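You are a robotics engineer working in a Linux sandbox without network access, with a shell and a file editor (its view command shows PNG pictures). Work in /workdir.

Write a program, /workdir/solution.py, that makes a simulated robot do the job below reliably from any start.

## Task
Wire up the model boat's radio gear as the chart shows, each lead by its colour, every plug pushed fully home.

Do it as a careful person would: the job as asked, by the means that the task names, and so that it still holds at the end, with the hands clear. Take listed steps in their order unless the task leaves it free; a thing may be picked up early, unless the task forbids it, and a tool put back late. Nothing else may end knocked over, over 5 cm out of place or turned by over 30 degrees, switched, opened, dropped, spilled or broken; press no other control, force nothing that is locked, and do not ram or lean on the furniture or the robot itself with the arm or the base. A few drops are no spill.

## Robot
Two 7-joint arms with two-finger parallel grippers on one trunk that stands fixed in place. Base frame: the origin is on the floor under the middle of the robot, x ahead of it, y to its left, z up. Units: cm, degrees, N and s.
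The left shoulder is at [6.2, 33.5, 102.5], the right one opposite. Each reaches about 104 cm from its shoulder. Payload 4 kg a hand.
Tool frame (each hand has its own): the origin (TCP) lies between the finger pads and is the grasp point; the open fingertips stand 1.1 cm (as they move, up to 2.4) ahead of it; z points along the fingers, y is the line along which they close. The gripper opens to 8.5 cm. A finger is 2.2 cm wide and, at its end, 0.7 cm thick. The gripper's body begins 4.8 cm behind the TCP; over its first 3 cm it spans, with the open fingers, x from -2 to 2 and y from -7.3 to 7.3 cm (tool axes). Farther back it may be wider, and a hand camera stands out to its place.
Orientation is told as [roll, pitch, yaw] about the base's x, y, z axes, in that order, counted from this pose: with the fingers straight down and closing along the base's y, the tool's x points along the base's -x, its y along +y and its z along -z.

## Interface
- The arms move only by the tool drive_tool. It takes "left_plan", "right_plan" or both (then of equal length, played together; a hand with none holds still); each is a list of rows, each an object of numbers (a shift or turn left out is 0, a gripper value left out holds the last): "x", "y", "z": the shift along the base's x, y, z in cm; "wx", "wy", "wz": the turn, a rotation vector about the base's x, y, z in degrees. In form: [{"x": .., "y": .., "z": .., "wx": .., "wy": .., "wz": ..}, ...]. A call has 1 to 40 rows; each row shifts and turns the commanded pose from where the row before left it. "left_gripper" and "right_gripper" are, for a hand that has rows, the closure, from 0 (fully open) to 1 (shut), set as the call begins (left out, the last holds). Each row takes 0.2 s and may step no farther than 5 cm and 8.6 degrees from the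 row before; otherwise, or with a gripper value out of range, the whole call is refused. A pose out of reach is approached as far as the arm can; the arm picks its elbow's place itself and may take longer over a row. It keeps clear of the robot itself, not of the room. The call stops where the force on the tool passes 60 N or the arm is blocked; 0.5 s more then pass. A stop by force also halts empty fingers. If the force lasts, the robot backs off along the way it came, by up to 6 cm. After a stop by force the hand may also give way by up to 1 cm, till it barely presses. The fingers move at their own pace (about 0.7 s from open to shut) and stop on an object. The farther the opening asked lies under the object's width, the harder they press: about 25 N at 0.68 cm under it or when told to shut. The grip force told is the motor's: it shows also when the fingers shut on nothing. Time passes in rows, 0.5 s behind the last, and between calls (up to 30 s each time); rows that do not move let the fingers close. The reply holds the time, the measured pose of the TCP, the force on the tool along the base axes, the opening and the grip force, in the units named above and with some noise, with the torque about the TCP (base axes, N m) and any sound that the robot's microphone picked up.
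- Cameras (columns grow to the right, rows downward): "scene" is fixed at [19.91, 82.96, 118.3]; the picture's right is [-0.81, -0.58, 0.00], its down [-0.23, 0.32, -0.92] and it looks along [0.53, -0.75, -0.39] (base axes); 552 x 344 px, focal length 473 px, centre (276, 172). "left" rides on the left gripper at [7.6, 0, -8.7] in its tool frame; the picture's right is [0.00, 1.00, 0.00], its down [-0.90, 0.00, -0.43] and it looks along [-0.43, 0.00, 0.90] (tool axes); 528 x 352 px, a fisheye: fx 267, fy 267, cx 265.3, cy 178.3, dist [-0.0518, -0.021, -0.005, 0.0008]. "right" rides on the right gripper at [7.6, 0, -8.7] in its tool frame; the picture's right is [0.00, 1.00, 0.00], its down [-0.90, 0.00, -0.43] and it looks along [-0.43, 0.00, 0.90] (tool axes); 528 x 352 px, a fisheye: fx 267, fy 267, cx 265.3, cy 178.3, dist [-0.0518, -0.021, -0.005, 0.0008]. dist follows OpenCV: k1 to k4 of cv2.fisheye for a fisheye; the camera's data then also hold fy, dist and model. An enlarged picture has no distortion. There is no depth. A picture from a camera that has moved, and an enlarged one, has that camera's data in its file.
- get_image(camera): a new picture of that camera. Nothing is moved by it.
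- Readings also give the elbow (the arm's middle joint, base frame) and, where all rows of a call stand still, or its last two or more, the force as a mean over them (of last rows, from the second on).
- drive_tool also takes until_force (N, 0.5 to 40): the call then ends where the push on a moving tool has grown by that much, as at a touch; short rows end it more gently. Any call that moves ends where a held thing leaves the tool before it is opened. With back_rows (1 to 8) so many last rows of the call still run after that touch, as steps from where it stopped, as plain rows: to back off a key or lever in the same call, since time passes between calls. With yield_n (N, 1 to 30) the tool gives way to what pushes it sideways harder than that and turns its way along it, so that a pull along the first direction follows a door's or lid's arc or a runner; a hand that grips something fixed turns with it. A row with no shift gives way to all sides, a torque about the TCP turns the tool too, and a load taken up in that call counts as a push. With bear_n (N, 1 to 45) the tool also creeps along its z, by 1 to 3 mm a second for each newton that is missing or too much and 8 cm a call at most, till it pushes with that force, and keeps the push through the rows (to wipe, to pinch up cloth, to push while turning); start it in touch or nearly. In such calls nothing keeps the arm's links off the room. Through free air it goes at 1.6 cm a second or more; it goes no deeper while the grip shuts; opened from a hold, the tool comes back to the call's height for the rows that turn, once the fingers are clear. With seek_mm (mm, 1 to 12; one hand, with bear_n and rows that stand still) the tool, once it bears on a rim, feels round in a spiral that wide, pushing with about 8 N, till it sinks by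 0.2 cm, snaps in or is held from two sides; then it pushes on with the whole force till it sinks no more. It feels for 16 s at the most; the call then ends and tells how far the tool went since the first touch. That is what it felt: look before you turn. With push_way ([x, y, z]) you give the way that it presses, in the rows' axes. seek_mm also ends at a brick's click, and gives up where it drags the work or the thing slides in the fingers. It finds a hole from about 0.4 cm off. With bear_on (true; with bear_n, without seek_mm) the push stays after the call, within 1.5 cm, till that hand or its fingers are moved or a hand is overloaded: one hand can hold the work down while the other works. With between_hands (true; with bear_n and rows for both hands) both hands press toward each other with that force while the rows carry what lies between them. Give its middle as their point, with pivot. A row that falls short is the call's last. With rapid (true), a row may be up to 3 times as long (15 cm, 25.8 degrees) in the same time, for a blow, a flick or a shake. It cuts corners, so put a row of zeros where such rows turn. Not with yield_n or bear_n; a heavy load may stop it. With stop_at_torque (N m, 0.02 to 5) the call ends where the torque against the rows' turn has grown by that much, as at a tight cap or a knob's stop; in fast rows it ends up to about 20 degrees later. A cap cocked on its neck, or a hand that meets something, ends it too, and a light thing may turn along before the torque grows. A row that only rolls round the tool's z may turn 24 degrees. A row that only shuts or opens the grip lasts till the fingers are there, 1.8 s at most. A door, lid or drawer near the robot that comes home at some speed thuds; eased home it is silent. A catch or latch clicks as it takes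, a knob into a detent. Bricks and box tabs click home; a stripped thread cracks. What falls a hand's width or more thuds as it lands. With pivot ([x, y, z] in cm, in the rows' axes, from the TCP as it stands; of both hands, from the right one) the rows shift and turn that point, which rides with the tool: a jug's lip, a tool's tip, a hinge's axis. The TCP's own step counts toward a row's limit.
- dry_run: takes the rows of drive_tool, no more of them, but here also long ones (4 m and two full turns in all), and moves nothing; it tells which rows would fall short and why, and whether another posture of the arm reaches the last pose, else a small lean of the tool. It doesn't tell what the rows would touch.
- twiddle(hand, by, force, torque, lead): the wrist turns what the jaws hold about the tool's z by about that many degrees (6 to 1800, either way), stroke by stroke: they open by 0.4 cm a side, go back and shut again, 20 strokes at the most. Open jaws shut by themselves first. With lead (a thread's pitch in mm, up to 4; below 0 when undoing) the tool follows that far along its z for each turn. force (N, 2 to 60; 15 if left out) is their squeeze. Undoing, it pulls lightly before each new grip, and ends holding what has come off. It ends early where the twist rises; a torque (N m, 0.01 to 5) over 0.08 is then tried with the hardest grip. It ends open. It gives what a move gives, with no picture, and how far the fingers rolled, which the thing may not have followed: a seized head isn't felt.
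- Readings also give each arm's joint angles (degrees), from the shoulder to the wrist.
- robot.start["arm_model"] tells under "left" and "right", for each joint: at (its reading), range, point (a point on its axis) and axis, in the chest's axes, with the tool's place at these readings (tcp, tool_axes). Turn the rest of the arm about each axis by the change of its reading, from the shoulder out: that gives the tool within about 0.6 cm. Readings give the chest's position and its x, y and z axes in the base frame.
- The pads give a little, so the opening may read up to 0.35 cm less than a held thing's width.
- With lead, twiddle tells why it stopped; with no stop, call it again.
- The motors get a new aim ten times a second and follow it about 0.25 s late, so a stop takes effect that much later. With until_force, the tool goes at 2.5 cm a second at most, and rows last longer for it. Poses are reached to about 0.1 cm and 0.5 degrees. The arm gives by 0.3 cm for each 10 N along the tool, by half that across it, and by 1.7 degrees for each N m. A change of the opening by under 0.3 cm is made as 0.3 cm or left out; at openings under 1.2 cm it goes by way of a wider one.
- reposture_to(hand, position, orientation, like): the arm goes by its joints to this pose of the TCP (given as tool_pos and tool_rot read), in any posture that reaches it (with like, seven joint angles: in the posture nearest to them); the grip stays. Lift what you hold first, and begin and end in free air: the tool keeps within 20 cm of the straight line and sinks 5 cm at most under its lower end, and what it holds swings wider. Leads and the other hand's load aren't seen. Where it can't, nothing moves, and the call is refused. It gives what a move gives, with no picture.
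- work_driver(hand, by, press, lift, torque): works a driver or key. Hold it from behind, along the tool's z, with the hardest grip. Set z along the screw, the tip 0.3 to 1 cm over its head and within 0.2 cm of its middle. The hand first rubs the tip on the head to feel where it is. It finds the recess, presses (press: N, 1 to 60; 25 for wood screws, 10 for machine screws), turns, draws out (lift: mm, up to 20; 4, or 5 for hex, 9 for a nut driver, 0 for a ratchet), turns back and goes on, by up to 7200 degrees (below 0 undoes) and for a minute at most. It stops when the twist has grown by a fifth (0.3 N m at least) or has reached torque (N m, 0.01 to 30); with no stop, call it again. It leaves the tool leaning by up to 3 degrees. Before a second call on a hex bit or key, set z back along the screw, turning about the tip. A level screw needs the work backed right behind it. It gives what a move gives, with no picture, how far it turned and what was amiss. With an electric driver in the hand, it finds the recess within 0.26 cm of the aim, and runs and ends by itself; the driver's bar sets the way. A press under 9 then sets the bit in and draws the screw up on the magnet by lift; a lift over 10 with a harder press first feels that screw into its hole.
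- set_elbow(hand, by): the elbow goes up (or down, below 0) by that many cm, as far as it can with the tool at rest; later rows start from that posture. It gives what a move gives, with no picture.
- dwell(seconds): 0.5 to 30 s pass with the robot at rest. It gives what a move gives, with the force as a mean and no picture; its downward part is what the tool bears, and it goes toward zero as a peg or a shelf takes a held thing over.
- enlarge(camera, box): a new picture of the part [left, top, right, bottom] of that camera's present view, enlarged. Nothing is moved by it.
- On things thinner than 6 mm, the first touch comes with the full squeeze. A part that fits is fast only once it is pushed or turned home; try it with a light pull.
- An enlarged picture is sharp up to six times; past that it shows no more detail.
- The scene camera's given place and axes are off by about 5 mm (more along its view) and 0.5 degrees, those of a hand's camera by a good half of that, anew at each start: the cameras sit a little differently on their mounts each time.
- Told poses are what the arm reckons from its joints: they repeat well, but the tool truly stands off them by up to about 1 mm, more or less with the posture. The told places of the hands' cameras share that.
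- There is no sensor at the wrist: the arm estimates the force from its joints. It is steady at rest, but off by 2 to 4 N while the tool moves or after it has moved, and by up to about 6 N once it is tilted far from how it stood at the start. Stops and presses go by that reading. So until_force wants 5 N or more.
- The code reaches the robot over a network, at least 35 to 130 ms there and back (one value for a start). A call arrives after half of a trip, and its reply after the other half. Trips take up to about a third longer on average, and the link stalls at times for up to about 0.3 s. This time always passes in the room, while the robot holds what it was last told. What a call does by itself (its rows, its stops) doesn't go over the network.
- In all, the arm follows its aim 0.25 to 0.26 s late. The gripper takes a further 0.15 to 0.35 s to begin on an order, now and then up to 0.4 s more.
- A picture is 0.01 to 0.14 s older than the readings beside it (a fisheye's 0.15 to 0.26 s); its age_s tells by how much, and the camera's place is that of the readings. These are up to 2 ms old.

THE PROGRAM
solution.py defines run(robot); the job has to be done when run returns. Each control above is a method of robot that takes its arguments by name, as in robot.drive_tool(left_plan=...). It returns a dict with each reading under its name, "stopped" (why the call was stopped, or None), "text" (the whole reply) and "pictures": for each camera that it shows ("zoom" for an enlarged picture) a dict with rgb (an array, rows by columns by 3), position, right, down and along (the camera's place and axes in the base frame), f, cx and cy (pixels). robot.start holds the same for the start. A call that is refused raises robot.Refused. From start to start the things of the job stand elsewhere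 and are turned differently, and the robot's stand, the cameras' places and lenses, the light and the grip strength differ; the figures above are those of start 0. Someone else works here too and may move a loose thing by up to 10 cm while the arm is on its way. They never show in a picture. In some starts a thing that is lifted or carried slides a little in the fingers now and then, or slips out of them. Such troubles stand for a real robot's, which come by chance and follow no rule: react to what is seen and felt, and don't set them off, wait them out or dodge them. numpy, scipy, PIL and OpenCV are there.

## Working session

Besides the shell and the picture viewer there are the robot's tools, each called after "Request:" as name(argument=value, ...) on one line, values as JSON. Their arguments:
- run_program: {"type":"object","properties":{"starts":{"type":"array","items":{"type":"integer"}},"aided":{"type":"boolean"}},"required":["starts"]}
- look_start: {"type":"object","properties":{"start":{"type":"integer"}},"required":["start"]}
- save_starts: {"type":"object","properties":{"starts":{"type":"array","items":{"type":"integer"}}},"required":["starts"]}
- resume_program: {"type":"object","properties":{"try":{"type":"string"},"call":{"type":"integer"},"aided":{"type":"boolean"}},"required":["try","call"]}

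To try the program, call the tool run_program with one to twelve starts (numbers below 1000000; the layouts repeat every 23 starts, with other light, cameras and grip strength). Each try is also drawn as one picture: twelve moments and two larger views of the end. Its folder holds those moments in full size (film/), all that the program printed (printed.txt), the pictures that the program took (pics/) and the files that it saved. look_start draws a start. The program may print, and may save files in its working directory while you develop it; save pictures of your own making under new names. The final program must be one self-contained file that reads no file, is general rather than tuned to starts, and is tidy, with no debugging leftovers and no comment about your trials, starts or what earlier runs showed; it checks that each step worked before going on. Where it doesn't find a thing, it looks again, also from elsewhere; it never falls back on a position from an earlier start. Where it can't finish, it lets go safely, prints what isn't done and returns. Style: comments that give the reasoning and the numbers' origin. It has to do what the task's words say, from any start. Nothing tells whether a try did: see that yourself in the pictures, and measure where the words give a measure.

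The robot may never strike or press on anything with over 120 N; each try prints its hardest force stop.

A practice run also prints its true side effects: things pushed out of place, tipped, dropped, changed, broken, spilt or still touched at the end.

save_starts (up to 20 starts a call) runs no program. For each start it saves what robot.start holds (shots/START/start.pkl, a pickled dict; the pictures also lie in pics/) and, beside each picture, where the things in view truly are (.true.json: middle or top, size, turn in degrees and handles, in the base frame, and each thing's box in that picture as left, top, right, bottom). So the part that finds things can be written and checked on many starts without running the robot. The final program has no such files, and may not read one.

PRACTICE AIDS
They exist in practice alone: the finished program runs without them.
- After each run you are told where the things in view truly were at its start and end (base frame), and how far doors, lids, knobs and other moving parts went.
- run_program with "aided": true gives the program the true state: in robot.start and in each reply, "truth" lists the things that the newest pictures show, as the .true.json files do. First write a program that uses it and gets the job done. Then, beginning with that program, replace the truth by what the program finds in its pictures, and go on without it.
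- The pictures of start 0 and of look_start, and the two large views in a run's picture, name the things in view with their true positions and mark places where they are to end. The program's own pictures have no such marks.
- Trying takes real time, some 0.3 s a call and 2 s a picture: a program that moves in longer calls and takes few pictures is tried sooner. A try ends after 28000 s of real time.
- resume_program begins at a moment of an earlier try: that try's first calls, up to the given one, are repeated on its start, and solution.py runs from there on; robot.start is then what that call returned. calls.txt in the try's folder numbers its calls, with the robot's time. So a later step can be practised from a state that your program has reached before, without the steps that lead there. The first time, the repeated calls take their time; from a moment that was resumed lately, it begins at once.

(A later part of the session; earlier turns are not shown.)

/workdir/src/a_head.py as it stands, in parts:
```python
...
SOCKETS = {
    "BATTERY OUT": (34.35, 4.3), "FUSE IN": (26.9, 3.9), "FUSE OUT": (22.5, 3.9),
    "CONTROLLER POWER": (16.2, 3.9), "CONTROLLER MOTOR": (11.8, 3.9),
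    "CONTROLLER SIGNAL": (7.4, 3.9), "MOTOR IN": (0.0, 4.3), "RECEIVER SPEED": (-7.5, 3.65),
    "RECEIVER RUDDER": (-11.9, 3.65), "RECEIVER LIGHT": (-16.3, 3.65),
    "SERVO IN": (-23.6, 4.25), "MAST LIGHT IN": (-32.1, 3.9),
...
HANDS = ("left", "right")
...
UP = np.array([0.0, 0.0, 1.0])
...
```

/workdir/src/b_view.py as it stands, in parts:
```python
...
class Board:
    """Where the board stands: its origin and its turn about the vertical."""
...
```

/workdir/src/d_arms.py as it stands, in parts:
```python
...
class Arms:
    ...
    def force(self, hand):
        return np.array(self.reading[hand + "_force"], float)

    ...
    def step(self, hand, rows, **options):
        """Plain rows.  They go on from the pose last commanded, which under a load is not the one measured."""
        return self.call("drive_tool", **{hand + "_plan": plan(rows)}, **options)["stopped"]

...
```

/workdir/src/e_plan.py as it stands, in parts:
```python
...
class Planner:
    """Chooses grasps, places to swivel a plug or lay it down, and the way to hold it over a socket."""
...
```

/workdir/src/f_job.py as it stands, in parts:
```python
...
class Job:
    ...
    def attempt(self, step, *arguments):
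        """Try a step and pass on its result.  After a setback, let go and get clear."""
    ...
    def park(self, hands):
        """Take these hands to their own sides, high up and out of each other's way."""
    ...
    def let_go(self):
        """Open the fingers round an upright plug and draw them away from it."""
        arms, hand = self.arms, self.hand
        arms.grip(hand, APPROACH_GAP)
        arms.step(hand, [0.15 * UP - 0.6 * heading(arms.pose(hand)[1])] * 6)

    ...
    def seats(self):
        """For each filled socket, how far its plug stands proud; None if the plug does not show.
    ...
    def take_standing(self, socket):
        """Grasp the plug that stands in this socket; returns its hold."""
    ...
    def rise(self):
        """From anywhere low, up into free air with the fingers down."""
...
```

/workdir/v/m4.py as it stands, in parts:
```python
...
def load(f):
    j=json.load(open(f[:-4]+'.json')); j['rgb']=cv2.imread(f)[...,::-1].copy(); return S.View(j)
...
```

```bash
cd /workdir && sed -n 1330,1640p solution.py
```

```text
    def ways_to_take(self, plug):
        """With which hand and hold this plug can be taken to which socket, and what speaks against each."""
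        arms, planner, board = self.arms, self.planner, self.board
        crossed = self.crossed(plug)
        mate = next((p for p in planner.loose if p.colour == plug.colour and p is not plug), None)
        for hand in HANDS:
            cost, hold = planner.best_hold(hand, plug)
            for socket in self.missing(plug.colour) if hold else ():
                across = abs(board.socket(socket)[1] - arms.shoulder[hand][1])
                # A grasp may come out 2 degrees worse than planned.
                cramped = LEAST_TILT <= hold.tilt < GOOD_TILT and not self.wall(hand, socket, hold.swivelled(hold.tilt - 2))
                too_far = across > WIDEST_REACH or hold.tilt < LEAST_TILT or cramped
                rolls = mate is not None and not planner.stays_clear(mate, socket)
                # The nearer socket first: the other plug is then dragged least.
                total = (cost + 60 * crossed + 0.1 * across + 30 * (across > WIDEST_REACH) + 12 * cramped + 6 * rolls
                         + 0.4 * np.linalg.norm(plug.at - board.socket(socket)) + 5 * self.tried[plug.colour, "to " + socket]
                         + 4 * self.tried[plug.colour, "take"] * self.chance.random())
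                yield Option(total, crossed, hand, plug, hold, socket, too_far, mate if rolls else None)

    def turning_place(self, socket):
        """Where along the board a plug for this socket is turned upright: toward its mate, where the cord has most slack."""
        anchor, y = self.anchor(LEAD_OF[socket]), SOCKETS[socket][0]
        return y if anchor is None else y + 0.3 * (self.board.to_board(anchor)[1] - y)

    def wall(self, hand, socket, hold):
        colour = LEAD_OF[socket]
        return self.planner.wall(hand, colour, hold, self.turning_place(socket), self.anchor(colour))

    def connect(self, option):
        """Take a plug to its socket, unless it or its mate has to be put in a better place first."""
        _, _, hand, plug, hold, socket, too_far, in_danger = option
        colour = plug.colour
        if too_far:
            return self.shift(hand, plug, hold, self.free_place(plug, lambda place: self.can_lay(hand, plug, hold, place)))
        if in_danger and not self.tried[colour, "make way"] and self.make_way(in_danger, socket, hand):
            return
        self.tried[colour, "to " + socket] += 1
        self.bring_out(hand)
        others = [p.at for p in self.planner.loose if p.colour == colour and np.linalg.norm(p.at - plug.at) > 1.0]
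        with self.putting_back(plug, hold):
            self.deliver(colour, self.pick_up(plug, hold), socket)
        self.tried = Counter({key: count for key, count in self.tried.items() if key[0] != colour})
        for at in others:  # the stiff cord has drawn it toward the board
            self.last_seen[colour] = at - 2.5 * self.board.axes[:, 0]

    def make_way(self, plug, socket, hand):
        """Move this plug back, so that it stays off the board when its mate goes into that socket; False if that is not easy."""
        holds = {h: self.planner.best_hold(h, plug, {-15: 0, -12: 1, -20: 2}) for h in HANDS}
        hand = min(HANDS, key=lambda h: holds[h][0] + 3 * (h != hand) + 0.2 * abs(plug.at[1] - self.arms.shoulder[h][1]))
        hold = holds[hand][1]
        if hold is None or self.crossed(plug) > CROSSED:
            return False
        try:  # a longer move would drag the whole lead
            laid = self.free_place(plug, lambda place: np.linalg.norm(place.at - plug.at) < 10
                                   and self.planner.stays_clear(place, socket, 1.8) and self.can_lay(hand, plug, hold, place))
        except Setback:
            return False
        self.tried.update({(plug.colour, "make way"): 1, (plug.colour, "take"): -1})
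        self.shift(hand, plug, hold, laid)
        return True

    def deliver(self, colour, hold, socket, upright=False):
        """Bring the held plug upright, unless it is already, and plug it in."""
        planner, board, hand = self.planner, self.board, self.hand
        start, turning = self.arms.pose(hand), board.to_base([9.0, self.turning_place(socket), CARRY_HEIGHT])
        self.carry(colour, raised(start, 2.0), (np.r_[(0.8 * start[0] + 0.2 * turning)[:2], turning[2]], *start[1:]))
        # A cord that lies across the socket stays behind if the plug passes high over it and comes down to one side.
        # Another lead's loop mostly leans back, so under one the plug comes from the front, unless that would drag its loose mate.
        from_front = planner.under_loop(SOCKETS[socket][0]) and self.anchor(colour) is not None
        sides = [-2.5, 0.0, -3.5, 3.0] if from_front else [0.0, -2.5, 3.0, -3.5]
        tries, short = 0, 0.0
        for _ in range(8):
            if tries == len(sides) or not hold.is_firm() or not LEAST_TILT - 8 < hold.tilt < MOST_TILT:
                break
            if hold.tilt < GOOD_TILT:
                wall = self.wall(hand, socket, hold)
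                if wall is None:
                    raise Setback(f"there is no room to turn the {colour} plug in the fingers")
                tip, yaw, lean = wall
                high = hold.on_tip(colour, np.r_[(tip + 1.2 * heading(yaw))[:2], board.table + CARRY_HEIGHT - 2.5], yaw, lean)
                self.swing(hold, turning, high, upright)
                hold, short = self.swivel(colour, hold, tip, yaw, lean, short)
                self.carry(colour, high)
            else:
                yaw, side = planner.socket_yaw(hand, socket, hold), sides[self.missed[socket] % len(sides)]
                over = board.to_base([max(side, 2.0), SOCKETS[socket][0], CARRY_HEIGHT + 1.5 * abs(side)])
                self.swing(hold, turning, hold.pose(over, yaw, UPRIGHT), upright)
                hold = self.check_hold(colour, hold)
                if hold.is_firm() and GOOD_TILT <= hold.tilt < MOST_TILT:
                    tries += 1
                    hold, hole = self.feel_module(colour, hold, socket, yaw, side)
                    if hole is None and tries > 2:  # it does not show from any side: go by the board's measures
                        hole = board.socket(socket)
                    if hole is not None and self.plug_in(colour, hold, hole, yaw):
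                        self.filled.add(socket)
                        self.let_go()
                        return self.rise()
                    self.missed[socket] += 1
                    self.carry(colour, raised(self.arms.pose(hand), 3.0))
            upright = True
        raise Setback(f"the {colour} plug does not go into {socket}")

    def holding(self):
        return abs(self.arms.gap(self.hand) - 2 * BARREL_RADIUS) < 0.2

    def carry(self, colour, *poses, step=2.0, **options):
        self.arms.go(self.hand, *poses, step=step, **options)
        if not self.holding():
            raise Setback(f"the {colour} plug slipped out")

    def lower(self, pose, beyond, start=0.4):
        """Go straight down to `pose` or a little beyond, till something is touched; returns how far above it that was."""
        arms, hand = self.arms, self.hand
        path = [raised(pose, min(start, arms.tcp(hand)[2] - pose[0][2])), raised(pose, -beyond)]
        if arms.move({hand: path}, step=0.25, until_force=TOUCH):
            arms.step(hand, [0.05 * UP])
        return arms.tcp(hand)[2] - pose[0][2]

    def hover(self, pose, **options):
        """Come down to just short of a grasp.  Where a loop may hang over it, come in low from behind, which pushes that aside."""
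        arms, behind = self.arms, self.planner.past_loops(pose)
        short = raised(pose, 1.8) if behind else drawn_back(pose, 3.5)
        entry = short[0] + behind * self.board.axes[:, 0], *short[1:]
        high = max(2.0, self.board.table + CARRY_HEIGHT + 4 - entry[0][2])
        arms.go(self.hand, raised(entry, high + 3), raised(entry, high - 5 * (high > 7)), **options)
        arms.go(self.hand, entry, short, step=0.5, until_force=BUMP)

    def pick_up(self, plug, hold):
        """Grasp a plug that lies about and lift it; returns how it lies in the fingers."""
        arms, planner, hand = self.arms, self.planner, self.hand
        beside = Hold(hold.at * [1, 0, 1] + [0, np.clip(hold.at[1], -0.45, 0.45), 0], hold.tilt)
        self.hover(planner.grasp(hand, plug, beside), gap=APPROACH_GAP)
        # One view does not tell the height, so that is kept.
        seen = fit_plug(plug, [arms.picture(hand, CLOSE_BOX)], [0.4, 0.4, 0.0, 6.0, 0.0])
        if seen.score < PLUG_SURE and not self.shows(hand, plug.colour):  # go by the other camera, and by the grip's width
            seen = plug
        if seen.score < PLUG_SEEN:
            raise Setback(f"the {plug.colour} plug is not where it was")
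        pose = planner.grasp(hand, seen, beside)
        arms.go(hand, drawn_back(pose, 1.8), step=0.5, until_force=BUMP)
        beyond = 0.3 * (hold.pivot[2] > FINGERTIP - DEEPEST + 0.01)  # feel for the table, if it is that near
        above = self.lower(pose, beyond)
        if abs(hold.at[1]) > 0.5 and above < 1.5:
            pose = planner.grasp(hand, seen, hold)
            arms.move({hand: [raised(pose, max(above, 0.0) + 0.05)]}, step=0.25, until_force=BUMP)
            above = self.lower(pose, beyond)
        if above > 0.4:
            raise Setback("something is in the fingers' way")
        arms.grip(hand, 0.0)
        if not self.holding():
            raise Setback("the fingers did not close on the barrel")
        # Up to 1 mm is the error of the table's height; more is something under a fingertip.
        hold = Hold.of(Plug(plug.colour, seen.pose + [0, 0, np.clip(above, -0.1, 0.1), 0, 0]), arms.pose(hand))
        planner.loose = [p for p in planner.loose if np.linalg.norm(p.at - plug.at) > 1.0]
        pose = arms.pose(hand)
        self.carry(plug.colour, raised(pose, 3.0), step=0.5, until_force=BUMP)
        if self.tried[plug.colour, "caught"] < 2 and overlaid(plug.colour, hold, arms.pose(hand), arms.picture(hand, HAND_BOX)):
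            self.tried[plug.colour, "caught"] += 1
            self.lower(pose, 0.2)
            arms.grip(hand, APPROACH_GAP)
            raise Setback(f"another cord is caught with the {plug.colour} plug")
        return self.check_hold(plug.colour, hold)

    def check_hold(self, colour, hold):
        """See how the plug lies in the fingers; returns `hold` itself if that does not show."""
        arms, hand, shots = self.arms, self.hand, []
        while True:
            if not self.holding():
                raise Setback(f"the {colour} plug slipped out")
            shots.append((arms.pose(hand), arms.picture(hand, HAND_BOX)))
            seen, score = find_hold(colour, hold, shots, 30)
            if len(shots) == 3 or (score > HOLD_SEEN and abs(seen.tilt - hold.tilt) < 8 and abs(seen.ahead - hold.ahead) < 0.35):
                return seen if score > HOLD_SEEN else hold
            # An edge behind the plug, such as the aerial's, can mislead.  It shifts when the hand does.
            sideways = 0.8 * arms.axes(hand)[:, 1] * (arms.tcp(hand)[2] > self.board.table + 10)
            arms.step(hand, [(sideways + UP) / 2] * 2 + [()] * 2)

    def swing(self, hold, turning, pose, leaning):
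        """Swing the hand forward at `turning`, unless it is already leaning, and go on to `pose`.

        The wrist goes through its stretched position on the way.  It does so without flipping
        if the hand swings in the arm's own plane, with the elbow up.
        """
        arms, hand = self.arms, self.hand
        outward = arms.outward(hand, turning)
        for _ in range(3):
            if not leaning:
                arms.go(hand, hold.pose(turning, outward, 8 + hold.tilt), step=2.0)
                arms.settle_posture(hand)
                arms.call("set_elbow", hand=hand, by=30)
            if arms.pose(hand)[2] < 55:
                arms.move({hand: [hold.pose(turning - 2 * heading(outward), outward, 60 + hold.tilt)]}, step=2.0)
            arms.move({hand: [pose]}, step=2.0)
            if arms.is_at(hand, pose) and abs(arms.pose(hand)[2] - pose[2]) < 3 and abs(arms.joints(hand)[4]) < 145:
                return
            leaning = False
        raise Setback(f"the {hand} wrist does not come round")

    def swivel(self, colour, hold, tip, yaw, lean, short):
        """Set the pin against a module's back and push on till the plug has turned in the pads to a good tilt.

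        Each millimetre of error in the wall's place costs 2.5 degrees, so it aims farther by what it
        fell `short` before.  Returns the new hold, and the shortfall.
        """
        arms, hand, board, ahead = self.arms, self.hand, self.board, heading(yaw)
        self.carry(colour, *[hold.on_tip(colour, tip + off * ahead, yaw, lean) for off in (1.2, 0.5)], step=0.5, until_force=BUMP)
        # Turned far, the barrel works toward the pads' end, where it gives all at once; more so with a long pin.
        tilt = min(BEST_TILT - 3 * (colour not in POWER_LEADS) - 2 * (hold.tilt < -6), hold.tilt + 22)
        aim, rest = hold.swivelled(tilt + short), arms.force(hand)

        def still_to_go():
            return board.to_board(aim.tip(colour, arms.pose(hand)))[0] - MODULE_X[1] - 0.12  # less the tip's own radius

        # It takes about 15 N, under which the hand rises by itself as much as the plug stands up.
        pushed = 0.0
        while still_to_go() > 0.06 and pushed < 5 and np.linalg.norm(arms.force(hand) - rest) < 34 and self.holding():
            push = np.clip(0.7 * still_to_go() + 0.06, 0.12, 0.7 if pushed < 1 else 0.35)
            arms.step(hand, [-push / 3 * ahead] * 3)
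            pushed += push
        arms.step(hand, [0.6 * ahead + 0.15 * UP] * 4 + [()])
        hold = self.check_hold(colour, hold.swivelled(tilt))
        return hold, np.clip(aim.tilt - hold.tilt, 0.0, 6.0)

    def feel_module(self, colour, hold, socket, yaw, side):
        """Set the pin down just behind the socket.  Returns the true hold, and the hole (None if it is covered).

        The touch tells how far along the camera's line of sight the pin is.  Pin and hole
        are then measured in one picture and on one level, so the camera's own errors drop out.
        """
        arms, hand, lean, ahead = self.arms, self.hand, UPRIGHT - hold.tilt, heading(yaw)
        top = self.board.socket(socket)
        spot = top + 0.85 * ahead - RING_HEIGHT * UP
        self.carry(colour, hold.on_tip(colour, spot + side * ahead + 4.5 * UP, yaw, lean))
        self.carry(colour, *[hold.on_tip(colour, spot + off * ahead + 0.8 * UP, yaw, lean) for off in (side, 0.0)],
                   step=0.5, until_force=BUMP)
        self.lower(hold.on_tip(colour, spot, yaw, lean), 0.8, start=0.8)
        view = arms.picture(hand, HAND_BOX)
        seen, score = find_hold(colour, hold, [(arms.pose(hand), view)], 9)
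        hold, hole = seen if score > HOLD_CLEAR else hold, find_hole(view, top, HOLE_RADIUS[socket], 0.45)
        low = hold.tip(colour, arms.pose(hand))[2] - spot[2]
        hold = hold.lowered(np.clip(low, -0.6, 0.6), arms.pose(hand))
        arms.step(hand, [0.25 * UP] * 2)
        return hold, hole

    def plug_in(self, colour, hold, hole, yaw):
        """Put the pin into the hole and push till it snaps and is in full length.  If it is not, take it out again."""
        arms, hand, power = self.arms, self.hand, colour in POWER_LEADS

        def depth():
            return hole[2] - hold.tip(colour, arms.pose(hand))[2]

        aim = hold.on_tip(colour, hole, yaw, UPRIGHT - hold.tilt)
        self.carry(colour, raised(aim, 0.45), step=0.5)
        arms.heard.discard("snap")
        rest = arms.force(hand)
        self.lower(aim, PIN_LENGTH[power], start=0.25)
        if depth() < ON_RIM:
            arms.step(hand, [()] * 3, bear_n=9, seek_mm=3, push_way=[0, 0, -1])
        if depth() < ON_RIM:
            self.pull_out()
            return False
        self.push(colour, hold, UPRIGHT)
        # A plug that is pushed sideways or stands 3 degrees askew jams 4 mm short: give way, and lean it to either side.
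        # One that stops 1 to 2 mm short stands on a cord, and must not be forced.
        for pitch in (UPRIGHT + 3, UPRIGHT - 2):
            if "snap" not in arms.heard and depth() < HOME_DEPTH[power] - 0.27:
                self.push(colour, hold, pitch, 0.025 * (arms.force(hand) - rest) * [1, 1, 0])
        home = "snap" in arms.heard and depth() > HOME_DEPTH[power] - 0.07
        self.ease_off(rest)
        if not home:
            self.pull_out()
        return home

    def push(self, colour, hold, pitch, aside=np.zeros(3)):
        """Bear down on the held plug in its socket, while leaning it to this pitch about its tip."""
        arms, hand = self.arms, self.hand
        pose = arms.pose(hand)
        turn = np.clip(pitch - hold.tilt - pose[2], -6, 6) * arms.axes(hand)[:, 1]
        arms.step(hand, [np.r_[aside, turn] / 3] * 3 + [()] * 3, bear_n=PUSH, push_way=list(unit(straight_push(pose))),
                  pivot=list(hold.tip(colour, pose) - pose[0]))

    def ease_off(self, rest):
        """Take the push off, so that the hand does not spring forward when the fingers open."""
        arms, hand = self.arms, self.hand
        back = -GIVE * max(0.0, arms.force(hand)[2] - rest[2] - 3) * straight_push(arms.pose(hand))
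        arms.step(hand, [back / 2] * 2)

    def pull_out(self):
        """Draw the held plug out of its socket.  The pop that this makes is no news."""
        heard = set(self.arms.heard)
        self.arms.step(self.hand, [0.4 * UP] * 9)
        self.arms.heard = heard

    def let_go(self):
        """Open the fingers round an upright plug and draw them away from it."""
        arms, hand = self.arms, self.hand
        arms.grip(hand, APPROACH_GAP)
        arms.step(hand, [0.15 * UP - 0.6 * heading(arms.pose(hand)[1])] * 6)

    # ------------------------------------------------------------ plugs that have come loose

    def open_holes(self, sockets):
        """Those of these sockets whose hole shows from two sides.  (From one, a plug's tail can look like a hole.)"""
        left, found = sorted(sockets, key=lambda s: -SIDE[self.hand] * SOCKETS[s][0]), set()
        while left:
            group = [s for s in left if abs(SOCKETS[s][0] - SOCKETS[left[0]][0]) < 17]
            left, shown = left[len(group):], Counter()
            middle = self.board.to_base([0.0, (SOCKETS[group[0]][0] + SOCKETS[group[-1]][0]) / 2, 4.0])
            for views_left, offset in ((2, (2, 0)), (1, (-6, 7)), (0, (-6, -7))):
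                view = self.picture_from(middle, 11.0, offset, 26.0)
```

```bash
cd /workdir && sed -n 1640,1925p solution.py
```

```text
                view = self.picture_from(middle, 11.0, offset, 26.0)
                shown.update(s for s in group if find_hole(view, self.board.socket(s), HOLE_RADIUS[s], 0.2) is not None)
                if all(shown[s] >= 2 or shown[s] + views_left < 2 for s in group):
                    break
            found |= {s for s in group if shown[s] >= 2}
        return found

    def seats(self):
        """For each filled socket, how far its plug stands proud; None if the plug does not show.

        The views are low ones from the robot's side.  Looking between the fingers, the hand can stay almost upright.
        """
        arms, board, lifts = self.arms, self.board, {}
        for hand in sorted(HANDS, key=lambda h: h != self.hand):
            row, seen = [s for s in SOCKETS if s in self.filled and (board.socket(s)[1] > 0) == (hand == "left")], {}
            for socket in row[::SIDE[hand]]:
                top, looks = board.socket(socket), []
                for turn, lean in ((155, -25), (130, -25), (160, -12)):  # a cord may hang in the way of the first
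                    pose = looking_at(top + UP, 27.0, arms.outward(hand, top) - turn * SIDE[hand], lean, BETWEEN_FINGERS)
                    if not seen and not looks:
                        self.bring_out(hand)
                        arms.go(hand, raised(pose, 12.0), gap=8.5)
                    arms.go(hand, pose)
                    looks.append(find_seat(LEAD_OF[socket], arms.picture_of(hand, top + UP, 3.5), top))
                    if looks[-1][1] > SEAT_CLEAR:
                        break
                seen[socket] = max(looks, key=lambda look: look[1])
            if seen:
                arms.go(hand, raised(arms.pose(hand), 12.0))
                # What all of them have in common is the arm's own error.
                usual = np.median([0.0] + [lift for lift, score in seen.values() if score > SEAT_SEEN])
                lifts.update({s: lift - usual if score > SEAT_SEEN else None for s, (lift, score) in seen.items()})
        return lifts

    def inspect(self):
        """Are all plugs that were put in still home?  A cord that catches in another's loop can draw its plugs up.

        One that does not look it is pressed in; if that has been done, it is taken out and put in afresh.
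        """
        if "pop" in self.arms.heard:
            self.arms.heard.discard("pop")
            self.redone.clear()
        lifts = self.seats()
        hidden = {s for s, lift in lifts.items() if lift is None}
        proud = {s for s in set(lifts) - hidden if lifts[s] > PROUD * (1 + (self.redone[s] > 2))}
        empty = self.open_holes(hidden | proud)
        self.filled -= empty
        doubtful = sorted((proud | {s for s in hidden if not self.redone[s]}) - empty)
        for socket in doubtful:
            self.redone[socket] += 1
            (self.press if self.redone[socket] == 1 else self.replug)(socket)
        return not empty and not doubtful and "pop" not in self.arms.heard

    def mend(self, colour):
        """A plug was heard to unlatch during work on this lead: find out which."""
        if self.inspect():  # it does not show, so try the likeliest
            middle = np.mean([SOCKETS[s][0] for s in CHART[colour]])
            for socket in sorted(self.filled, key=lambda s: (LEAD_OF[s] != colour, abs(SOCKETS[s][0] - middle)))[:4]:
                if self.press(socket):
                    break

    def take_standing(self, socket):
        """Grasp the plug that stands in this socket; returns its hold."""
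        arms, board, top = self.arms, self.board, self.board.socket(socket)
        self.bring_out("left" if top[1] > 0 else "right")
        hand, hold = self.hand, self.planner.hold(self.behind(socket), BEST_TILT)
        pose = hold.pose(top + (BARREL_HALF + 0.25) * UP, self.planner.socket_yaw(hand, socket, hold), 90.0)
        self.swing(hold, board.to_base([6.0, SOCKETS[socket][0], CARRY_HEIGHT + 8]), raised(drawn_back(pose, 3.0), 9.0), False)
        arms.go(hand, drawn_back(pose, 3.0), pose, gap=APPROACH_GAP, step=0.5, until_force=BUMP)
        arms.grip(hand, 0.0)
        if not self.holding():
            self.filled.discard(socket)
            self.let_go()
            raise Setback(f"the fingers did not close on a plug in {socket}")
        return hold

    def press(self, socket):
        """Push the plug that stands in this socket home; returns whether it had been unlatched."""
        hold = self.take_standing(socket)
        self.arms.heard.discard("snap")
        rest = self.arms.force(self.hand)
        self.push(LEAD_OF[socket], hold, UPRIGHT)
        self.ease_off(rest)
        self.let_go()
        self.rise()
        return "snap" in self.arms.heard

    def unplug(self, socket):
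        """Take out the plug that stands in this socket; returns its hold."""
        hold = self.take_standing(socket)
        self.filled.discard(socket)
        self.pull_out()
        return hold

    def behind(self, socket):
        """A plug for this socket, lying on the table behind it."""
        return Plug(LEAD_OF[socket], [*self.board.to_base([CLEAR_BEHIND, SOCKETS[socket][0], BARREL_RADIUS]), 0.0, 0.0])

    def replug(self, socket):
        """Take the plug that stands in this socket out and put it in afresh."""
        hold = self.unplug(socket)
        self.missed[socket] += 1
        with self.putting_back(self.behind(socket), Hold(hold.at, 0.0)):
            self.deliver(LEAD_OF[socket], hold, socket, upright=True)

    # ------------------------------------------------------------ plugs that lie badly

    def lay_out(self, socket, loose):
        """Get a lead's loose end into the open, wherever it is, by the end that is in this socket.

        That is taken out and lifted over the loose plug till it hangs clear of the other leads.  The hand
        then comes down and away along the board, which lays it flat, and plugs its own end in again.
        """
        arms, board, colour, y = self.arms, self.board, LEAD_OF[socket], SOCKETS[socket][0]
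        laid = self.free_place(self.behind(socket), lambda place: abs(board.to_board(place.at)[1] - y) > 10)
        beside = board.to_board(laid.at)[1]
        end = board.to_base([10.0, beside - 24 * np.sign(beside - y), CARRY_HEIGHT])
        way = unit((laid.at - end) * [1, 1, 0])
        under = np.r_[loose[0].at[:2], board.table] if loose else board.to_base([BOARD_BACK, y, 0.0])
        hold = self.unplug(socket)
        self.last_seen[colour] = laid.at
        with self.putting_back(self.behind(socket), Hold(hold.at, 0.0)):
            self.carry(colour, raised(arms.pose(self.hand), 3.0))
            self.rise()
            hang = HANG_HEIGHT * UP - HANG_OUT * way
            for at in (under + hang - 4 * UP, under + hang + LOOP_HEIGHT * UP, laid.at + hang + 9 * UP, laid.at + hang,
                       laid.at + hang - 2 * way - 9 * UP, end):
                self.carry(colour, hold.pose(at, bearing(way), 15 + hold.tilt), step=0.5, until_force=BUMP)
            self.deliver(colour, self.check_hold(colour, hold), socket)

    def lay_down(self, laid, hold):
        """Carry the held plug to where it is to lie, lower it till it or a fingertip touches, and let go."""
        arms, pose = self.arms, self.planner.grasp(self.hand, laid, hold)
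        at = arms.tcp(self.hand)
        if np.linalg.norm(at - pose[0]) < 12 and self.board.to_board(at)[0] > BOARD_BACK + 1:
            arms.go(self.hand, raised(pose, 3.0), step=0.5, until_force=BUMP)  # low, so that its mate stays where it is
        else:
            self.hover(pose)
        self.lower(pose, 0.5, start=1.5)
        arms.grip(self.hand, APPROACH_GAP)
        self.last_seen[laid.colour] = np.mean([laid.at] + [p.at for p in self.planner.loose if p.colour == laid.colour][:1], axis=0)
        self.rise()

    def free_place(self, plug, fits, look=True):
        """Choose a place for this plug on the table behind the board, from a new look or the latest."""
        board, anchor = self.board, self.anchor(plug.colour)
        middle = board.to_base([15.0, board.to_board(plug.at if anchor is None else (plug.at + anchor) / 2)[1], 0.0])
        if look:
            self.look(middle, 19.0)
        cords = self.cords(middle, 19.0, board.table + np.arange(0.2, 4.0, 0.6), plug.colour)
        return self.planner.open_place(plug, anchor, cords, fits)

    def can_lay(self, hand, plug, hold, laid):
        pose = self.planner.grasp(hand, laid, hold)
        return self.planner.reaches(hand, pose) and self.planner.room(pose, plug) > 0.4

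    @contextmanager
    def putting_back(self, plug, hold):
        """After a setback, lay down the plug if it is still held: in the open if there is a place, else as `plug`."""
        try:
            yield
        except Setback:
            for _ in range(3):  # from a bad posture the hand may not get there at once, and it is not to drop the plug
                if self.holding():
                    self.rise()
                    laid = plug
                    with suppress(Setback):
                        laid = self.free_place(plug, lambda place: self.can_lay(self.hand, plug, hold, place), look=False)
                    with suppress(Setback):
                        self.lay_down(laid, hold)
            raise

    def shift(self, hand, plug, hold, laid):
        """Take a plug as best it can be taken, and lay it down in a better place."""
        self.bring_out(hand)
        with self.putting_back(plug, hold):
            self.lay_down(laid, self.pick_up(plug, hold))

    def best_pinch(self, plug):
        """Where to take this plug's cord: the hand, that piece of cord, the hold, and its turn from the plug's own bearing.

        Held much more than 5 cm behind it, a plug whose mate is in does not follow, but rolls back.
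        """
        arms, board = self.arms, self.board
        path = trace_cord(plug, self.views, board, 12.0 if self.anchor(plug.colour) is None else 5.5)
        options = []
        for k in range(2, len(path) - 1):
            if abs(path[k + 1, 2] - path[k - 1, 2]) > 1.5 * TRACE_STEP:  # too steep to be taken from above
                continue
            at = np.r_[path[k, :2], max(path[k, 2], board.floor(path[k] + 0.3 * UP) + 0.15)]
            others = self.cords(at, 3.0, at[2] + np.arange(-1.0, 3.0, 0.5), plug.colour)
            for hand, turn in product(HANDS, (0, 180)):
                piece = Plug(plug.colour, [*at, bearing(path[k + 1] - path[k - 1]) + turn, 0.0])
                cost, hold = self.planner.best_hold(hand, piece, {0: 0, -10: 1, 10: 1, -20: 3, 20: 3}, (0.0, -0.7, 0.7), 1.6)
                if hold is not None and hold.at[2] < FINGERTIP - 0.08:
                    cost += 0.6 * k + 40 * clutter(piece, others, True) + 5 * max(hold.at[2], 2.0)
                    cost += 0.1 * abs(at[1] - arms.shoulder[hand][1]) + 0.03 * abs(wrap(piece.yaw - arms.outward(hand, at)))
                    options.append((cost + 3 * self.chance.random(), hand, piece, hold, turn))
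        if not options:
            raise Setback(f"the {plug.colour} plug cannot be reached")
        return min(options, key=lambda option: option[0])[1:]

    def fetch(self, plug):
        """Bring a plug that the fingers cannot get at into the open by its cord."""
        arms, planner, board = self.arms, self.planner, self.board
        hand, piece, hold, turn = self.best_pinch(plug)
        span, start = np.linalg.norm(plug.at - piece.at), planner.grasp(hand, piece, hold)

        def end_for(laid):
            yaw = start[1] + wrap(laid.yaw + turn - start[1])
            return Hold(hold.at, 0.0).pose(laid.at - span * laid.pin + (0.5 + 0.2 * span) * UP, yaw, 0.0)

        def fits(laid):
            end = end_for(laid)
            return (abs(end[1] - arms.outward(hand, end[0])) < YAW_RANGE and arms.stretch(hand, end) < ARM_LENGTH + 3
                    and planner.room(end, plug) > 0.5)

        laid = self.free_place(plug, fits)
        self.bring_out(hand)
        self.hover(start, gap=APPROACH_GAP)
        self.lower(start, 0.2)
        arms.grip(hand, 0.0)
        if not 0.1 < arms.gap(hand) < 0.7:
            raise Setback("the fingers did not close on the cord")
        # A plug that is on or before the board has to be lifted over the modules.
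        behind = board.to_board(plug.at)[0] > BOARD_BACK
        end, height = end_for(laid), max(start[0][2] + 2, board.table + (5.0 + 0.4 * span if behind else 11.0 + 0.6 * span))
        self.last_seen[plug.colour] = laid.at
        arms.go(hand, raised(start, height - start[0][2]), raised(end, height - end[0][2]), end, step=0.5, until_force=BUMP)
        arms.grip(hand, APPROACH_GAP)
        self.rise()

    def rise(self):
        """From anywhere low, up into free air with the fingers down."""
        arms, hand = self.arms, self.hand
        at, yaw, lean = arms.pose(hand)
        high = np.r_[at[:2], max(at[2], self.board.table + 22)]
        outward = arms.outward(hand, at)
        if lean < 56:
            arms.move({hand: [drawn_back((at, yaw, lean), 3.0), (high, yaw, lean), (high, yaw, min(lean, 12.0))]})
        else:
            arms.move({hand: [(at + 3 * UP - heading(yaw), yaw, lean - 10), (at + 8 * UP + heading(outward), outward, 55.0),
                              (high + 4 * heading(outward), outward, 12.0)]}, step=2.0)
        if arms.tcp(hand)[2] > self.board.table + 18 and arms.pose(hand)[2] < 30:
            arms.settle_posture(hand)

    def recover(self):
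        """After a setback: let go, and get clear."""
        if self.hand is not None and self.arms.tcp(self.hand)[2] < self.board.table + 21:
            self.arms.grip(self.hand, APPROACH_GAP)
            self.rise()


def straight_push(pose):
    """The way to drive an upright plug so that it is pushed straight down.

    Under the load the hand swings up about the wrist and the arm, which carries the fingers forward.
    """
    return -UP - 0.7 * np.tan(np.radians(90 - pose[2])) * heading(pose[1])


def settle(plug, board, error):
    """A plug seen too high by `error`.  If it then seems to lie on what is under it, it does so exactly."""
    height = plug.at[2] - error
    tilt = np.radians(abs(plug.pitch) if abs(plug.pitch) > 5 else 0.0)
    length = BARREL_HALF + PIN_LENGTH[plug.colour in POWER_LEADS]
    rest = board.floor(plug.at + 0.5 * UP) + max(BARREL_RADIUS * np.cos(tilt) + BARREL_HALF * np.sin(tilt), length * np.sin(tilt))
    pose = [*plug.at[:2], rest if height < rest + 0.25 else height, plug.yaw, plug.pitch if tilt else 0.0]
    return Plug(plug.colour, pose, plug.score)


def run(robot):
    job = Job(robot)
    job.attempt(job.wire)
    if job.planner is not None:
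        job.attempt(job.park, HANDS)
    for colour in CHART:
        for socket in job.missing(colour):
            print(f"not done: the {colour} lead is not plugged into {socket}")
    if len(job.filled) == len(SOCKETS) and not job.checked:
        print("not done: not every plug could be seen to be fully home")
```

```bash
cd /workdir && cp solution.py old/solution_042.py && cat src/t_res.py; cat build.sh; ls runs/041_start137 | head -30; tail -5 runs/041_start137/calls.txt | cut -c1-200; cat src/dbg.py | head -80
```

```text
def run(robot):
    start = dict(robot.start)
    start["pictures"] = {h: robot.get_image(camera=h)["pictures"][h] for h in HANDS}
    start.setdefault("arm_model", {'left': {'at': [-44.63, 39.28, -93.5, 85.1, 39.47, 95.95, 134.99], 'range': [[-175.0, 175.0], [-126.0, 126.0], [-175.0, 175.0], [2.0, 145.0], [-175.0, 175.0], [-117.0, 117.0], [-175.0, 175.0]], 'point': [[6.0, 33.0, -12.84], [5.62, 33.38, 0.0], [14.65, 43.19, 16.28], [23.76, 52.23, 32.97], [38.04, 37.27, 35.55], [45.49, 29.81, 36.66], [45.49, 29.79, 19.92]], 'axis': [[0.0, 0.0, -1.0], [-0.7025, 0.7117, 0.0], [0.4506, 0.4448, 0.774], [0.5927, 0.4993, -0.632], [0.7036, -0.7028, 0.1046], [0.7067, 0.7075, 0.0003], [0.0009, -0.0005, -1.0]], 'slides': [False, False, False, False, False, False, False], 'tcp': [45.5, 29.78, 5.71], 'tool_axes': [[-1.0, -0.0009, -0.0009], [-0.0009, 1.0, -0.0005], [0.0009, -0.0005, -1.0]]}, 'right': {'at': [4.53, 18.56, -32.39, 79.29, 9.92, 84.83, 143.42], 'range': [[-175.0, 175.0], [-126.0, 126.0], [-175.0, 175.0], [2.0, 145.0], [-175.0, 175.0], [-117.0, 117.0], [-175.0, 175.0]], 'point': [[6.0, -33.0, -12.84], [6.04, -33.54, 0.0], [12.77, -33.64, 19.94], [19.08, -32.6, 40.0], [35.42, -19.76, 38.27], [43.9, -13.48, 37.34], [43.93, -13.46, 20.6]], 'axis': [[0.0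, 0.0, 1.0], [-0.079, 0.9969, 0.0], [-0.3173, -0.0251, -0.948], [-0.5729, 0.8017, 0.1705], [-0.8015, -0.5915, 0.0879], [-0.5939, 0.8046, -0.0011], [-0.0024, -0.0004, 1.0]], 'slides': [False, False, False, False, False, False, False], 'tcp': [43.97, -13.46, 6.39], 'tool_axes': [[-1.0, 0.0026, -0.0024], [0.0026, 1.0, 0.0004], [0.0024, 0.0004, -1.0]]}})
    robot.start = start
    job = Job(robot)
    arms = job.arms
    job.board = board = Board([60.872079394828916, 0.8652164947987665, 74.01116816697545, -0.1586857292420312])
    arms.mounts = {h: np.array(m) for h, m in {'left': [-0.22231383912873812, -0.3111503443559668, -0.3845480650238854, -0.16845364054870046, -0.01752436779417707, 0.38205684563034], 'right': [-0.08335736271496358, 0.19941711066696524, 0.02331867634071014, 0.210815985388222, -0.14783684583421705, 0.06711184722184761]}.items()}
    arms.gains = {h: np.array(m, np.float32) for h, m in {'left': [0.974910318851471, 0.9962335228919983, 1.0308284759521484], 'right': [0.9860464930534363, 0.9921383261680603, 1.0229885578155518]}.items()}
    job.planner = Planner(arms, board, job.filled)
    global SEAT_CLEAR
    job.filled |= set(SOCKETS)
    job.hand = "right"
    SEAT_CLEAR = 9
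    job.seats()
    SEAT_CLEAR = 0.38
    for s in ("CONTROLLER MOTOR", "FUSE IN", "BATTERY OUT", "CONTROLLER POWER", "MOTOR IN", "RECEIVER RUDDER", "MAST LIGHT IN"):
        note("snap?", job.attempt(job.press, s))
    # unlatch one just barely
    for s in ("RECEIVER LIGHT", "FUSE OUT"):
        job.take_standing(s)
        for k in range(12):
            arms.step(job.hand, [0.1 * UP])
            if "pop" in arms.heard: break
        note("popped", k, arms.heard)
        arms.step(job.hand, [-0.1 * UP])
        job.let_go(); job.rise()
        arms.heard.clear()
    arms.heard.add("pop")
    note("inspect", job.attempt(job.inspect))
    note("inspect", job.attempt(job.inspect))
    job.park(HANDS)
#!/bin/bash
# build.sh tailfile : development build
cd /workdir; cat src/[a-z]_*.py 2>/dev/null >/dev/null
cat $(ls src/[a-s]_*.py) src/dbg.py $1 > solution.py; python3 -m py_compile solution.py
calls.txt
film
film.png
k025_calib.pkl
k028_cal.pkl
k036_look.pkl
k042_look.pkl
k050_look.pkl
k056_look.pkl
k062_look.pkl
k071_hold.pkl
k082_look.pkl
k091_hold.pkl
k106_hold.pkl
k110_hold.pkl
k130_look.pkl
k140_hold.pkl
k146_hold.pkl
k167_look.pkl
k176_hold.pkl
k192_hold.pkl
k196_hold.pkl
k216_look.pkl
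k226_hold.pkl
k232_hold.pkl
k252_look.pkl
k258_look.pkl
k271_hold.pkl
k273_hold.pkl
k275_hold.pkl
737 1304.4 s drive_tool
738 1304.5 s enlarge
739 1306.4 s drive_tool
740 1311.0 s drive_tool
741 1313.6 s drive_tool

# ======================================================================= development only
import pickle as _pickle, time as _time
_LOG = open("log.txt", "w")
_N = [0]
_T0 = _time.time()
np.set_printoptions(precision=2, suppress=True, linewidth=220)
def note(*a):
    print(f"[{_N[0]}]", *a, file=_LOG, flush=True)
def keep(name, obj):
    _pickle.dump(obj, open(f"k{_N[0]:03d}_{name}.pkl", "wb"))
def trace(control, arguments, reply):
    _N[0] += 1
    if reply.get("truth") is not None: _TRUTH[0] = reply["truth"]
    if control in ("get_image", "enlarge"):
        return
    if control == "dwell": print(f"  <{_N[0]}> dwell", file=_LOG)
    for h in HANDS:
        if h + "_plan" in arguments or arguments.get("hand") == h:
            extra = [l for l in reply["text"].splitlines() if l.startswith(("heard", "the "))]
            print(f"  <{_N[0]}> {reply['clock']} {control[:5]} {h[0]} n={len(arguments.get(h + '_plan', []))}", reply[h + "_tool_pos"], reply[h + "_tool_rot"], "F", reply[h + "_force"], "g", reply[h + "_finger_gap"], reply[h + "_finger_force"],
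                  "J", [int(j) for j in reply[h + "_joint angles"]], "el", int(reply[h + "_elbow"][2]), (reply["stopped"] or "")[:90], extra or "", file=_LOG, flush=True)
_TRUTH = [[]]
def truth_of(colour):
    t = _TRUTH[0]
    t = t.get("things", t) if isinstance(t, dict) else t
    return [(x["centre"], x.get("yaw"), x.get("tilt")) for x in t if x["name"] == colour + " plug"]
def truth_hold(colour, pose):
    axes = tool_axes(*pose[1:]); out = ""
    for c, yaw, tilt in truth_of(colour):
        if np.linalg.norm(c - pose[0]) < 4 and tilt is not None:
            t = 90 - tilt; pitch = min((t, -t, 180 - t), key=lambda p: abs(p - pose[2] - 3))
            h = Hold((np.array(c) - pose[0]) @ axes, pitch - pose[2])
            out += f"TRUE {h.at + (0.1 if colour not in POWER_LEADS else 0) * 0 * h.pin} {h.tilt:.1f}"
    return out
```

```bash
cd /workdir && ls shots/1000 shots/1000/pics 2>/dev/null; python3 - <<'E'
import json,glob
f=glob.glob('shots/1000/**/*scene*.true.json',recursive=True)[0]
print(open(f).read()[:1800])
E
```

```text
shots/1000:
pics
start.pkl

shots/1000/pics:
000_left.json
000_left.png
000_left.true.json
000_right.json
000_right.png
000_right.true.json
000_scene.json
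000_scene.png
000_scene.true.json
{"time_s": 0.0, "things": [{"name": "red lead", "centre": [87.8, 6.3, 75.7], "corners": [[90.4, 1.7, 76.5], [91.9, 6.4, 78.4], [82.9, 11.9, 74.6], [81.2, 6.6, 74.6]], "top_z": 78.4, "box": [149, 177, 192, 214]}, {"name": "red plug", "centre": [80.9, 12.6, 74.6], "size": [1.3, 1.3, 4.6], "yaw": -108.0, "tilt": 90, "foot_top_z": [73.9, 75.4], "box": [169, 212, 184, 222]}, {"name": "red plug", "centre": [79.2, 7.2, 74.6], "size": [1.3, 1.3, 4.6], "yaw": -108.0, "tilt": 90, "foot_top_z": [73.9, 75.4], "box": [192, 205, 208, 214]}, {"name": "orange lead", "centre": [76.7, 35.9, 74.2], "corners": [[72.5, 29.8, 74.6], [81.7, 35.9, 74.2], [78.4, 40.5, 74.2], [69.5, 34.4, 74.6]], "top_z": 74.6, "box": [58, 267, 148, 299]}, {"name": "orange plug", "centre": [67.7, 33.3, 74.6], "size": [1.3, 1.3, 4.6], "yaw": -57.0, "tilt": 90, "foot_top_z": [74.0, 75.3], "box": [142, 281, 175, 291]}, {"name": "orange plug", "centre": [70.8, 28.6, 74.6], "size": [1.3, 1.3, 4.6], "yaw": -57.0, "tilt": 90, "foot_top_z": [74.0, 75.3], "box": [148, 262, 177, 271]}, {"name": "blue lead", "centre": [81.7, 12.5, 74.2], "corners": [[86.1, 9.8, 74.2], [86.1, 15.1, 74.2], [74.9, 15.6, 74.6], [74.7, 10.0, 74.6]], "top_z": 74.6, "box": [145, 209, 209, 230]}, {"name": "blue plug", "centre": [72.8, 15.7, 74.6], "size": [1.3, 1.3, 4.6], "yaw": -93.0, "tilt": 90, "foot_top_z": [74.0, 75.3], "box": [191, 227, 212, 237]}, {"name": "blue plug", "centre": [72.6, 10.1, 74.6], "size": [1.3, 1.3, 4.6], "yaw": -93.0, "tilt": 90, "foot_top_z": [74.0, 75.3], "box": [209, 216, 230, 226]}, {"name": "yellow lead", "centre": [85.7, -31.1, 74.2], "corners": [[78.9, -33.2, 74.6], [90.1, -33.9, 74.2], [89.5, -28.3, 74.2], [79.0, -27.8, 74.6]], "top_z": 74.6, "box": [244, 154, 287, 165]}, {"name":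 "yellow plug", "centre": [76.7, -
```

```bash
cd /workdir && python3 - <<'E'
import pickle,re
import sys; sys.path.insert(0,'.')
c=pickle.load(open('runs/041_start137/k028_cal.pkl','rb'))
print(c)
E
sed -n 80,200p src/dbg.py | cut -c1-200
```

```text
{'board': array([ 6.08864105e+01,  1.15825167e+00,  7.40556712e+01, -2.88086096e-02]), 'mounts': {'left': array([-0.07927258, -0.05056019, -0.62068052, -0.01787733, -0.19746704,
        0.09950429]), 'right': array([ 0.20705311, -0.56430926,  0.19317585,  0.23399797,  0.04687693,
        0.41911709])}, 'tables': {'left': array([125.65481 , 120.67925 , 117.552414], dtype=float32), 'right': array([133.76471, 124.79268, 120.41146], dtype=float32)}}
```

```bash
cd /workdir && python3 - <<'E'
import pickle
c=pickle.load(open('runs/041_start137/k028_cal.pkl','rb'))
old=open('src/t_res.py').read().split('\n')
am=[l for l in old if 'arm_model' in l][0]
t=f'''

def run(robot):
    start = dict(robot.start)
    start["pictures"] = {{h: robot.get_image(camera=h)["pictures"][h] for h in HANDS}}
{am}
    robot.start = start
    job = Job(robot)
    arms = job.arms
    job.board = board = Board({list(map(float,c['board']))})
    arms.mounts = {{h: np.array(m) for h, m in { {h:list(map(float,m)) for h,m in c['mounts'].items()} }.items()}}
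    arms.tables = {{h: np.array(m, np.float32) for h, m in { {h:list(map(float,m)) for h,m in c['tables'].items()} }.items()}}
    job.planner = Planner(arms, board, job.filled)
    job.filled |= set(SOCKETS)
    def show(tag):
        t = robot.get_image(camera="scene")["truth"]
        t = t.get("things", t) if isinstance(t, dict) else t
        print(tag)
        for x in t:
            if x["name"] in ("blue plug", "red plug", "orange plug"): print("   ", x["name"], x["centre"], x.get("tilt"), x.get("foot_top_z"))
    show("before")
    for s in ("CONTROLLER MOTOR", "MOTOR IN"):
        print(s, "snap?", job.attempt(job.press, s), arms.heard)
    job.park(HANDS)
    show("pressed")
    print(job.seats())
    for s in ("MOTOR IN",):
        job.take_standing(s)
        rest = arms.force(job.hand)
        for k in range(12):
            arms.step(job.hand, [0.1 * UP])
            print(k, arms.force(job.hand) - rest, arms.heard)
            if "pop" in arms.heard: break
        job.let_go(); job.rise()
    job.park(HANDS)
    show("pulled")
'''
open('src/t_res2.py','w').write(t)
E
./build.sh src/t_res2.py
```

```text
(no output)
```

Request:
resume_program(try="041_start137", call=741, aided=true)

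```text
start 137: the program ran to its end; ended at 1467 s after 85 calls; force stops 0; side effects: none; picture: runs/043_start137/film.png
truly, at the start (base frame, cm): red lead middle [81.9, 15.9, 74.3]; red plug middle [76.1, 23.2, 74.7], turned -124.0 degrees; red plug middle [72.9, 18.7, 74.7], turned -125.0 degrees; orange lead middle [87.0, 32.6, 74.2]; orange plug middle [80.1, 39.0, 74.6], turned -116.0 degrees; orange plug middle [77.7, 34.0, 74.6], turned -116.0 degrees; blue lead middle [82.5, 11.9, 74.3]; blue plug middle [73.4, 9.1, 74.6], turned -57.0 degrees; blue plug middle [76.7, 4.6, 74.6], turned -57.0 degrees; yellow lead middle [88.8, -18.0, 75.6]; yellow plug middle [81.8, -11.4, 74.6], turned -108.0 degrees; yellow plug middle [80.0, -16.7, 74.6], turned -109.0 degrees; green lead middle [84.2, -33.9, 74.2]; green plug middle [76.6, -28.1, 74.6], turned -111.0 degrees; green plug middle [74.7, -33.3, 74.6], turned -111.0 degrees; white lead middle [82.4, -10.6, 74.2]
truly, at the end (base frame, cm): red lead middle [64.7, 30.6, 82.5]; red plug middle [60.8, 27.8, 79.1], turned -114.0 degrees; red plug middle [60.8, 35.2, 79.5], turned 149.0 degrees; orange lead middle [63.1, 16.5, 81.8]; orange plug middle [60.8, 17.2, 79.1], turned -147.0 degrees; orange plug middle [60.8, 23.4, 79.1], turned -87.0 degrees; blue lead middle [57.9, 12.1, 81.8]; blue plug middle [60.8, 12.8, 79.1], turned -93.0 degrees; blue plug middle [52.7, 3.8, 74.9], turned -174.0 degrees; yellow lead middle [57.3, 3.7, 81.6]; yellow plug middle [60.8, -6.4, 78.7], turned 96.0 degrees; yellow plug middle [60.8, 8.4, 78.9], turned -61.0 degrees; green lead middle [60.8, -17.1, 87.3]; green plug middle [60.8, -22.6, 79.3], turned 120.0 degrees; green plug middle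 [60.8, -10.8, 78.7], turned -75.0 degrees; white lead middle [65.0, -22.8, 82.6]
before
    red plug [60.8, 27.8, 79.1] 0 [76.8, 81.4]
    red plug [60.8, 35.2, 79.5] 0 [77.2, 81.8]
    orange plug [60.8, 17.2, 79.1] 0 [76.8, 81.4]
    orange plug [60.8, 23.4, 79.1] 0 [76.8, 81.4]
    blue plug [60.8, 12.8, 79.2] 2 [76.9, 81.5]
    blue plug [60.8, 1.1, 79.6] 3 [77.3, 81.9]
CONTROLLER MOTOR snap? False set()
MOTOR IN snap? False set()
pressed
    red plug [60.8, 27.8, 79.1] 0 [76.8, 81.4]
    red plug [60.8, 35.2, 79.5] 0 [77.2, 81.8]
    orange plug [60.8, 17.2, 79.1] 0 [76.8, 81.4]
    orange plug [60.8, 23.4, 79.1] 0 [76.8, 81.4]
    blue plug [60.8, 12.8, 79.1] 1 [76.8, 81.4]
    blue plug [60.8, 1.0, 79.5] 0 [77.2, 81.8]
{'BATTERY OUT': np.float64(-0.02999999999999997), 'FUSE IN': np.float64(0.02999999999999997), 'FUSE OUT': np.float64(0.0), 'CONTROLLER POWER': np.float64(0.0), 'CONTROLLER MOTOR': np.float64(0.05999999999999994), 'CONTROLLER SIGNAL': np.float64(0.0), 'MOTOR IN': np.float64(0.05999999999999994), 'MAST LIGHT IN': np.float64(0.04499999999999996), 'SERVO IN': np.float64(-0.014999999999999986), 'RECEIVER LIGHT': np.float64(0.014999999999999986), 'RECEIVER RUDDER': np.float64(-0.04499999999999996), 'RECEIVER SPEED': np.float64(-0.014999999999999986)}
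0 [ 0.8 -0.4 -3.3] set()
1 [ 0.4 -0.2 -5.3] set()
2 [-0.6  0.1 -7. ] set()
3 [-0.7  0.1 -9.1] set()
4 [-0.4  0.6 -8.7] set()
5 [-0.4 -1.1  0.3] {'pop'}
pulled
    red plug [60.8, 27.8, 79.1] 0 [76.8, 81.4]
    red plug [60.8, 35.2, 79.5] 0 [77.2, 81.8]
    orange plug [60.8, 17.2, 79.1] 0 [76.8, 81.4]
    orange plug [60.8, 23.4, 79.1] 0 [76.8, 81.4]
    blue plug [60.8, 12.8, 79.1] 1 [76.8, 81.4]
    blue plug [52.7, 3.8, 74.9] 75 [73.6, 76.2]
```

```bash
cd /workdir && cat ev.sh seg.sh; grep -n "plug_in\|depth\|plugged" runs/041_start137/log.txt | cut -c1-170 | head -60
```

```text
#!/bin/bash
# ev.sh run : events
grep -v '^  <' runs/$1/log.txt | grep -E "CONNECT|SHIFT|LAYOUT|WAIT|REPLUG|SETBACK|FETCH|NEARER|UNSEEN|POP|flipped|trouble|pinch|shoulder|INSPECT" | sed 's/\[(\[.*//; s/   */ /g; s/\[ /[/g' | cut -c1-${2:-125}
#!/bin/bash
# seg.sh run from to [width]: log between call numbers, compact
awk -v a=$2 -v b=$3 '{match($0,/[0-9]+/); n=substr($0,RSTART,RLENGTH)+0; if(n>=a&&n<=b)print}' runs/$1/log.txt | grep -v "^\[[0-9]*\]    \(red\|orange\|blue\|yellow\|green\|white\) " | sed -E 's/ J \[.*\] el [0-9]*//; s/> [0-9.]+ drive /> /; s/stopped in row [0-9]+ \([a-z]+ hand\): (the force on the tool changed.*)?/STOP /; s/ +/ /g; s/\[ /[/g; s/, /,/g' | cut -c1-${4:-130}
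```

```bash
cd /workdir && sed -n 28,200p src/dbg.py | cut -c1-220; cat src/t_run.py
```

```text
def truth_hold(colour, pose):
    axes = tool_axes(*pose[1:]); out = ""
    for c, yaw, tilt in truth_of(colour):
        if np.linalg.norm(c - pose[0]) < 4 and tilt is not None:
            t = 90 - tilt; pitch = min((t, -t, 180 - t), key=lambda p: abs(p - pose[2] - 3))
            h = Hold((np.array(c) - pose[0]) @ axes, pitch - pose[2])
            out += f"TRUE {h.at + (0.1 if colour not in POWER_LEADS else 0) * 0 * h.pin} {h.tilt:.1f}"
    return out


def run(robot):
    job = Job(robot)
    job.attempt(job.wire)
    if job.planner is not None:
        job.attempt(job.park, HANDS)
    for colour in CHART:
        for socket in job.missing(colour):
            print(f"not done: the {colour} lead is not plugged into {socket}")
    if len(job.filled) == len(SOCKETS) and not job.checked:
        print("not done: not every plug could be seen to be fully home")
    print(job.checked, len(job.filled), round(_time.time() - _T0))  #DBG
```

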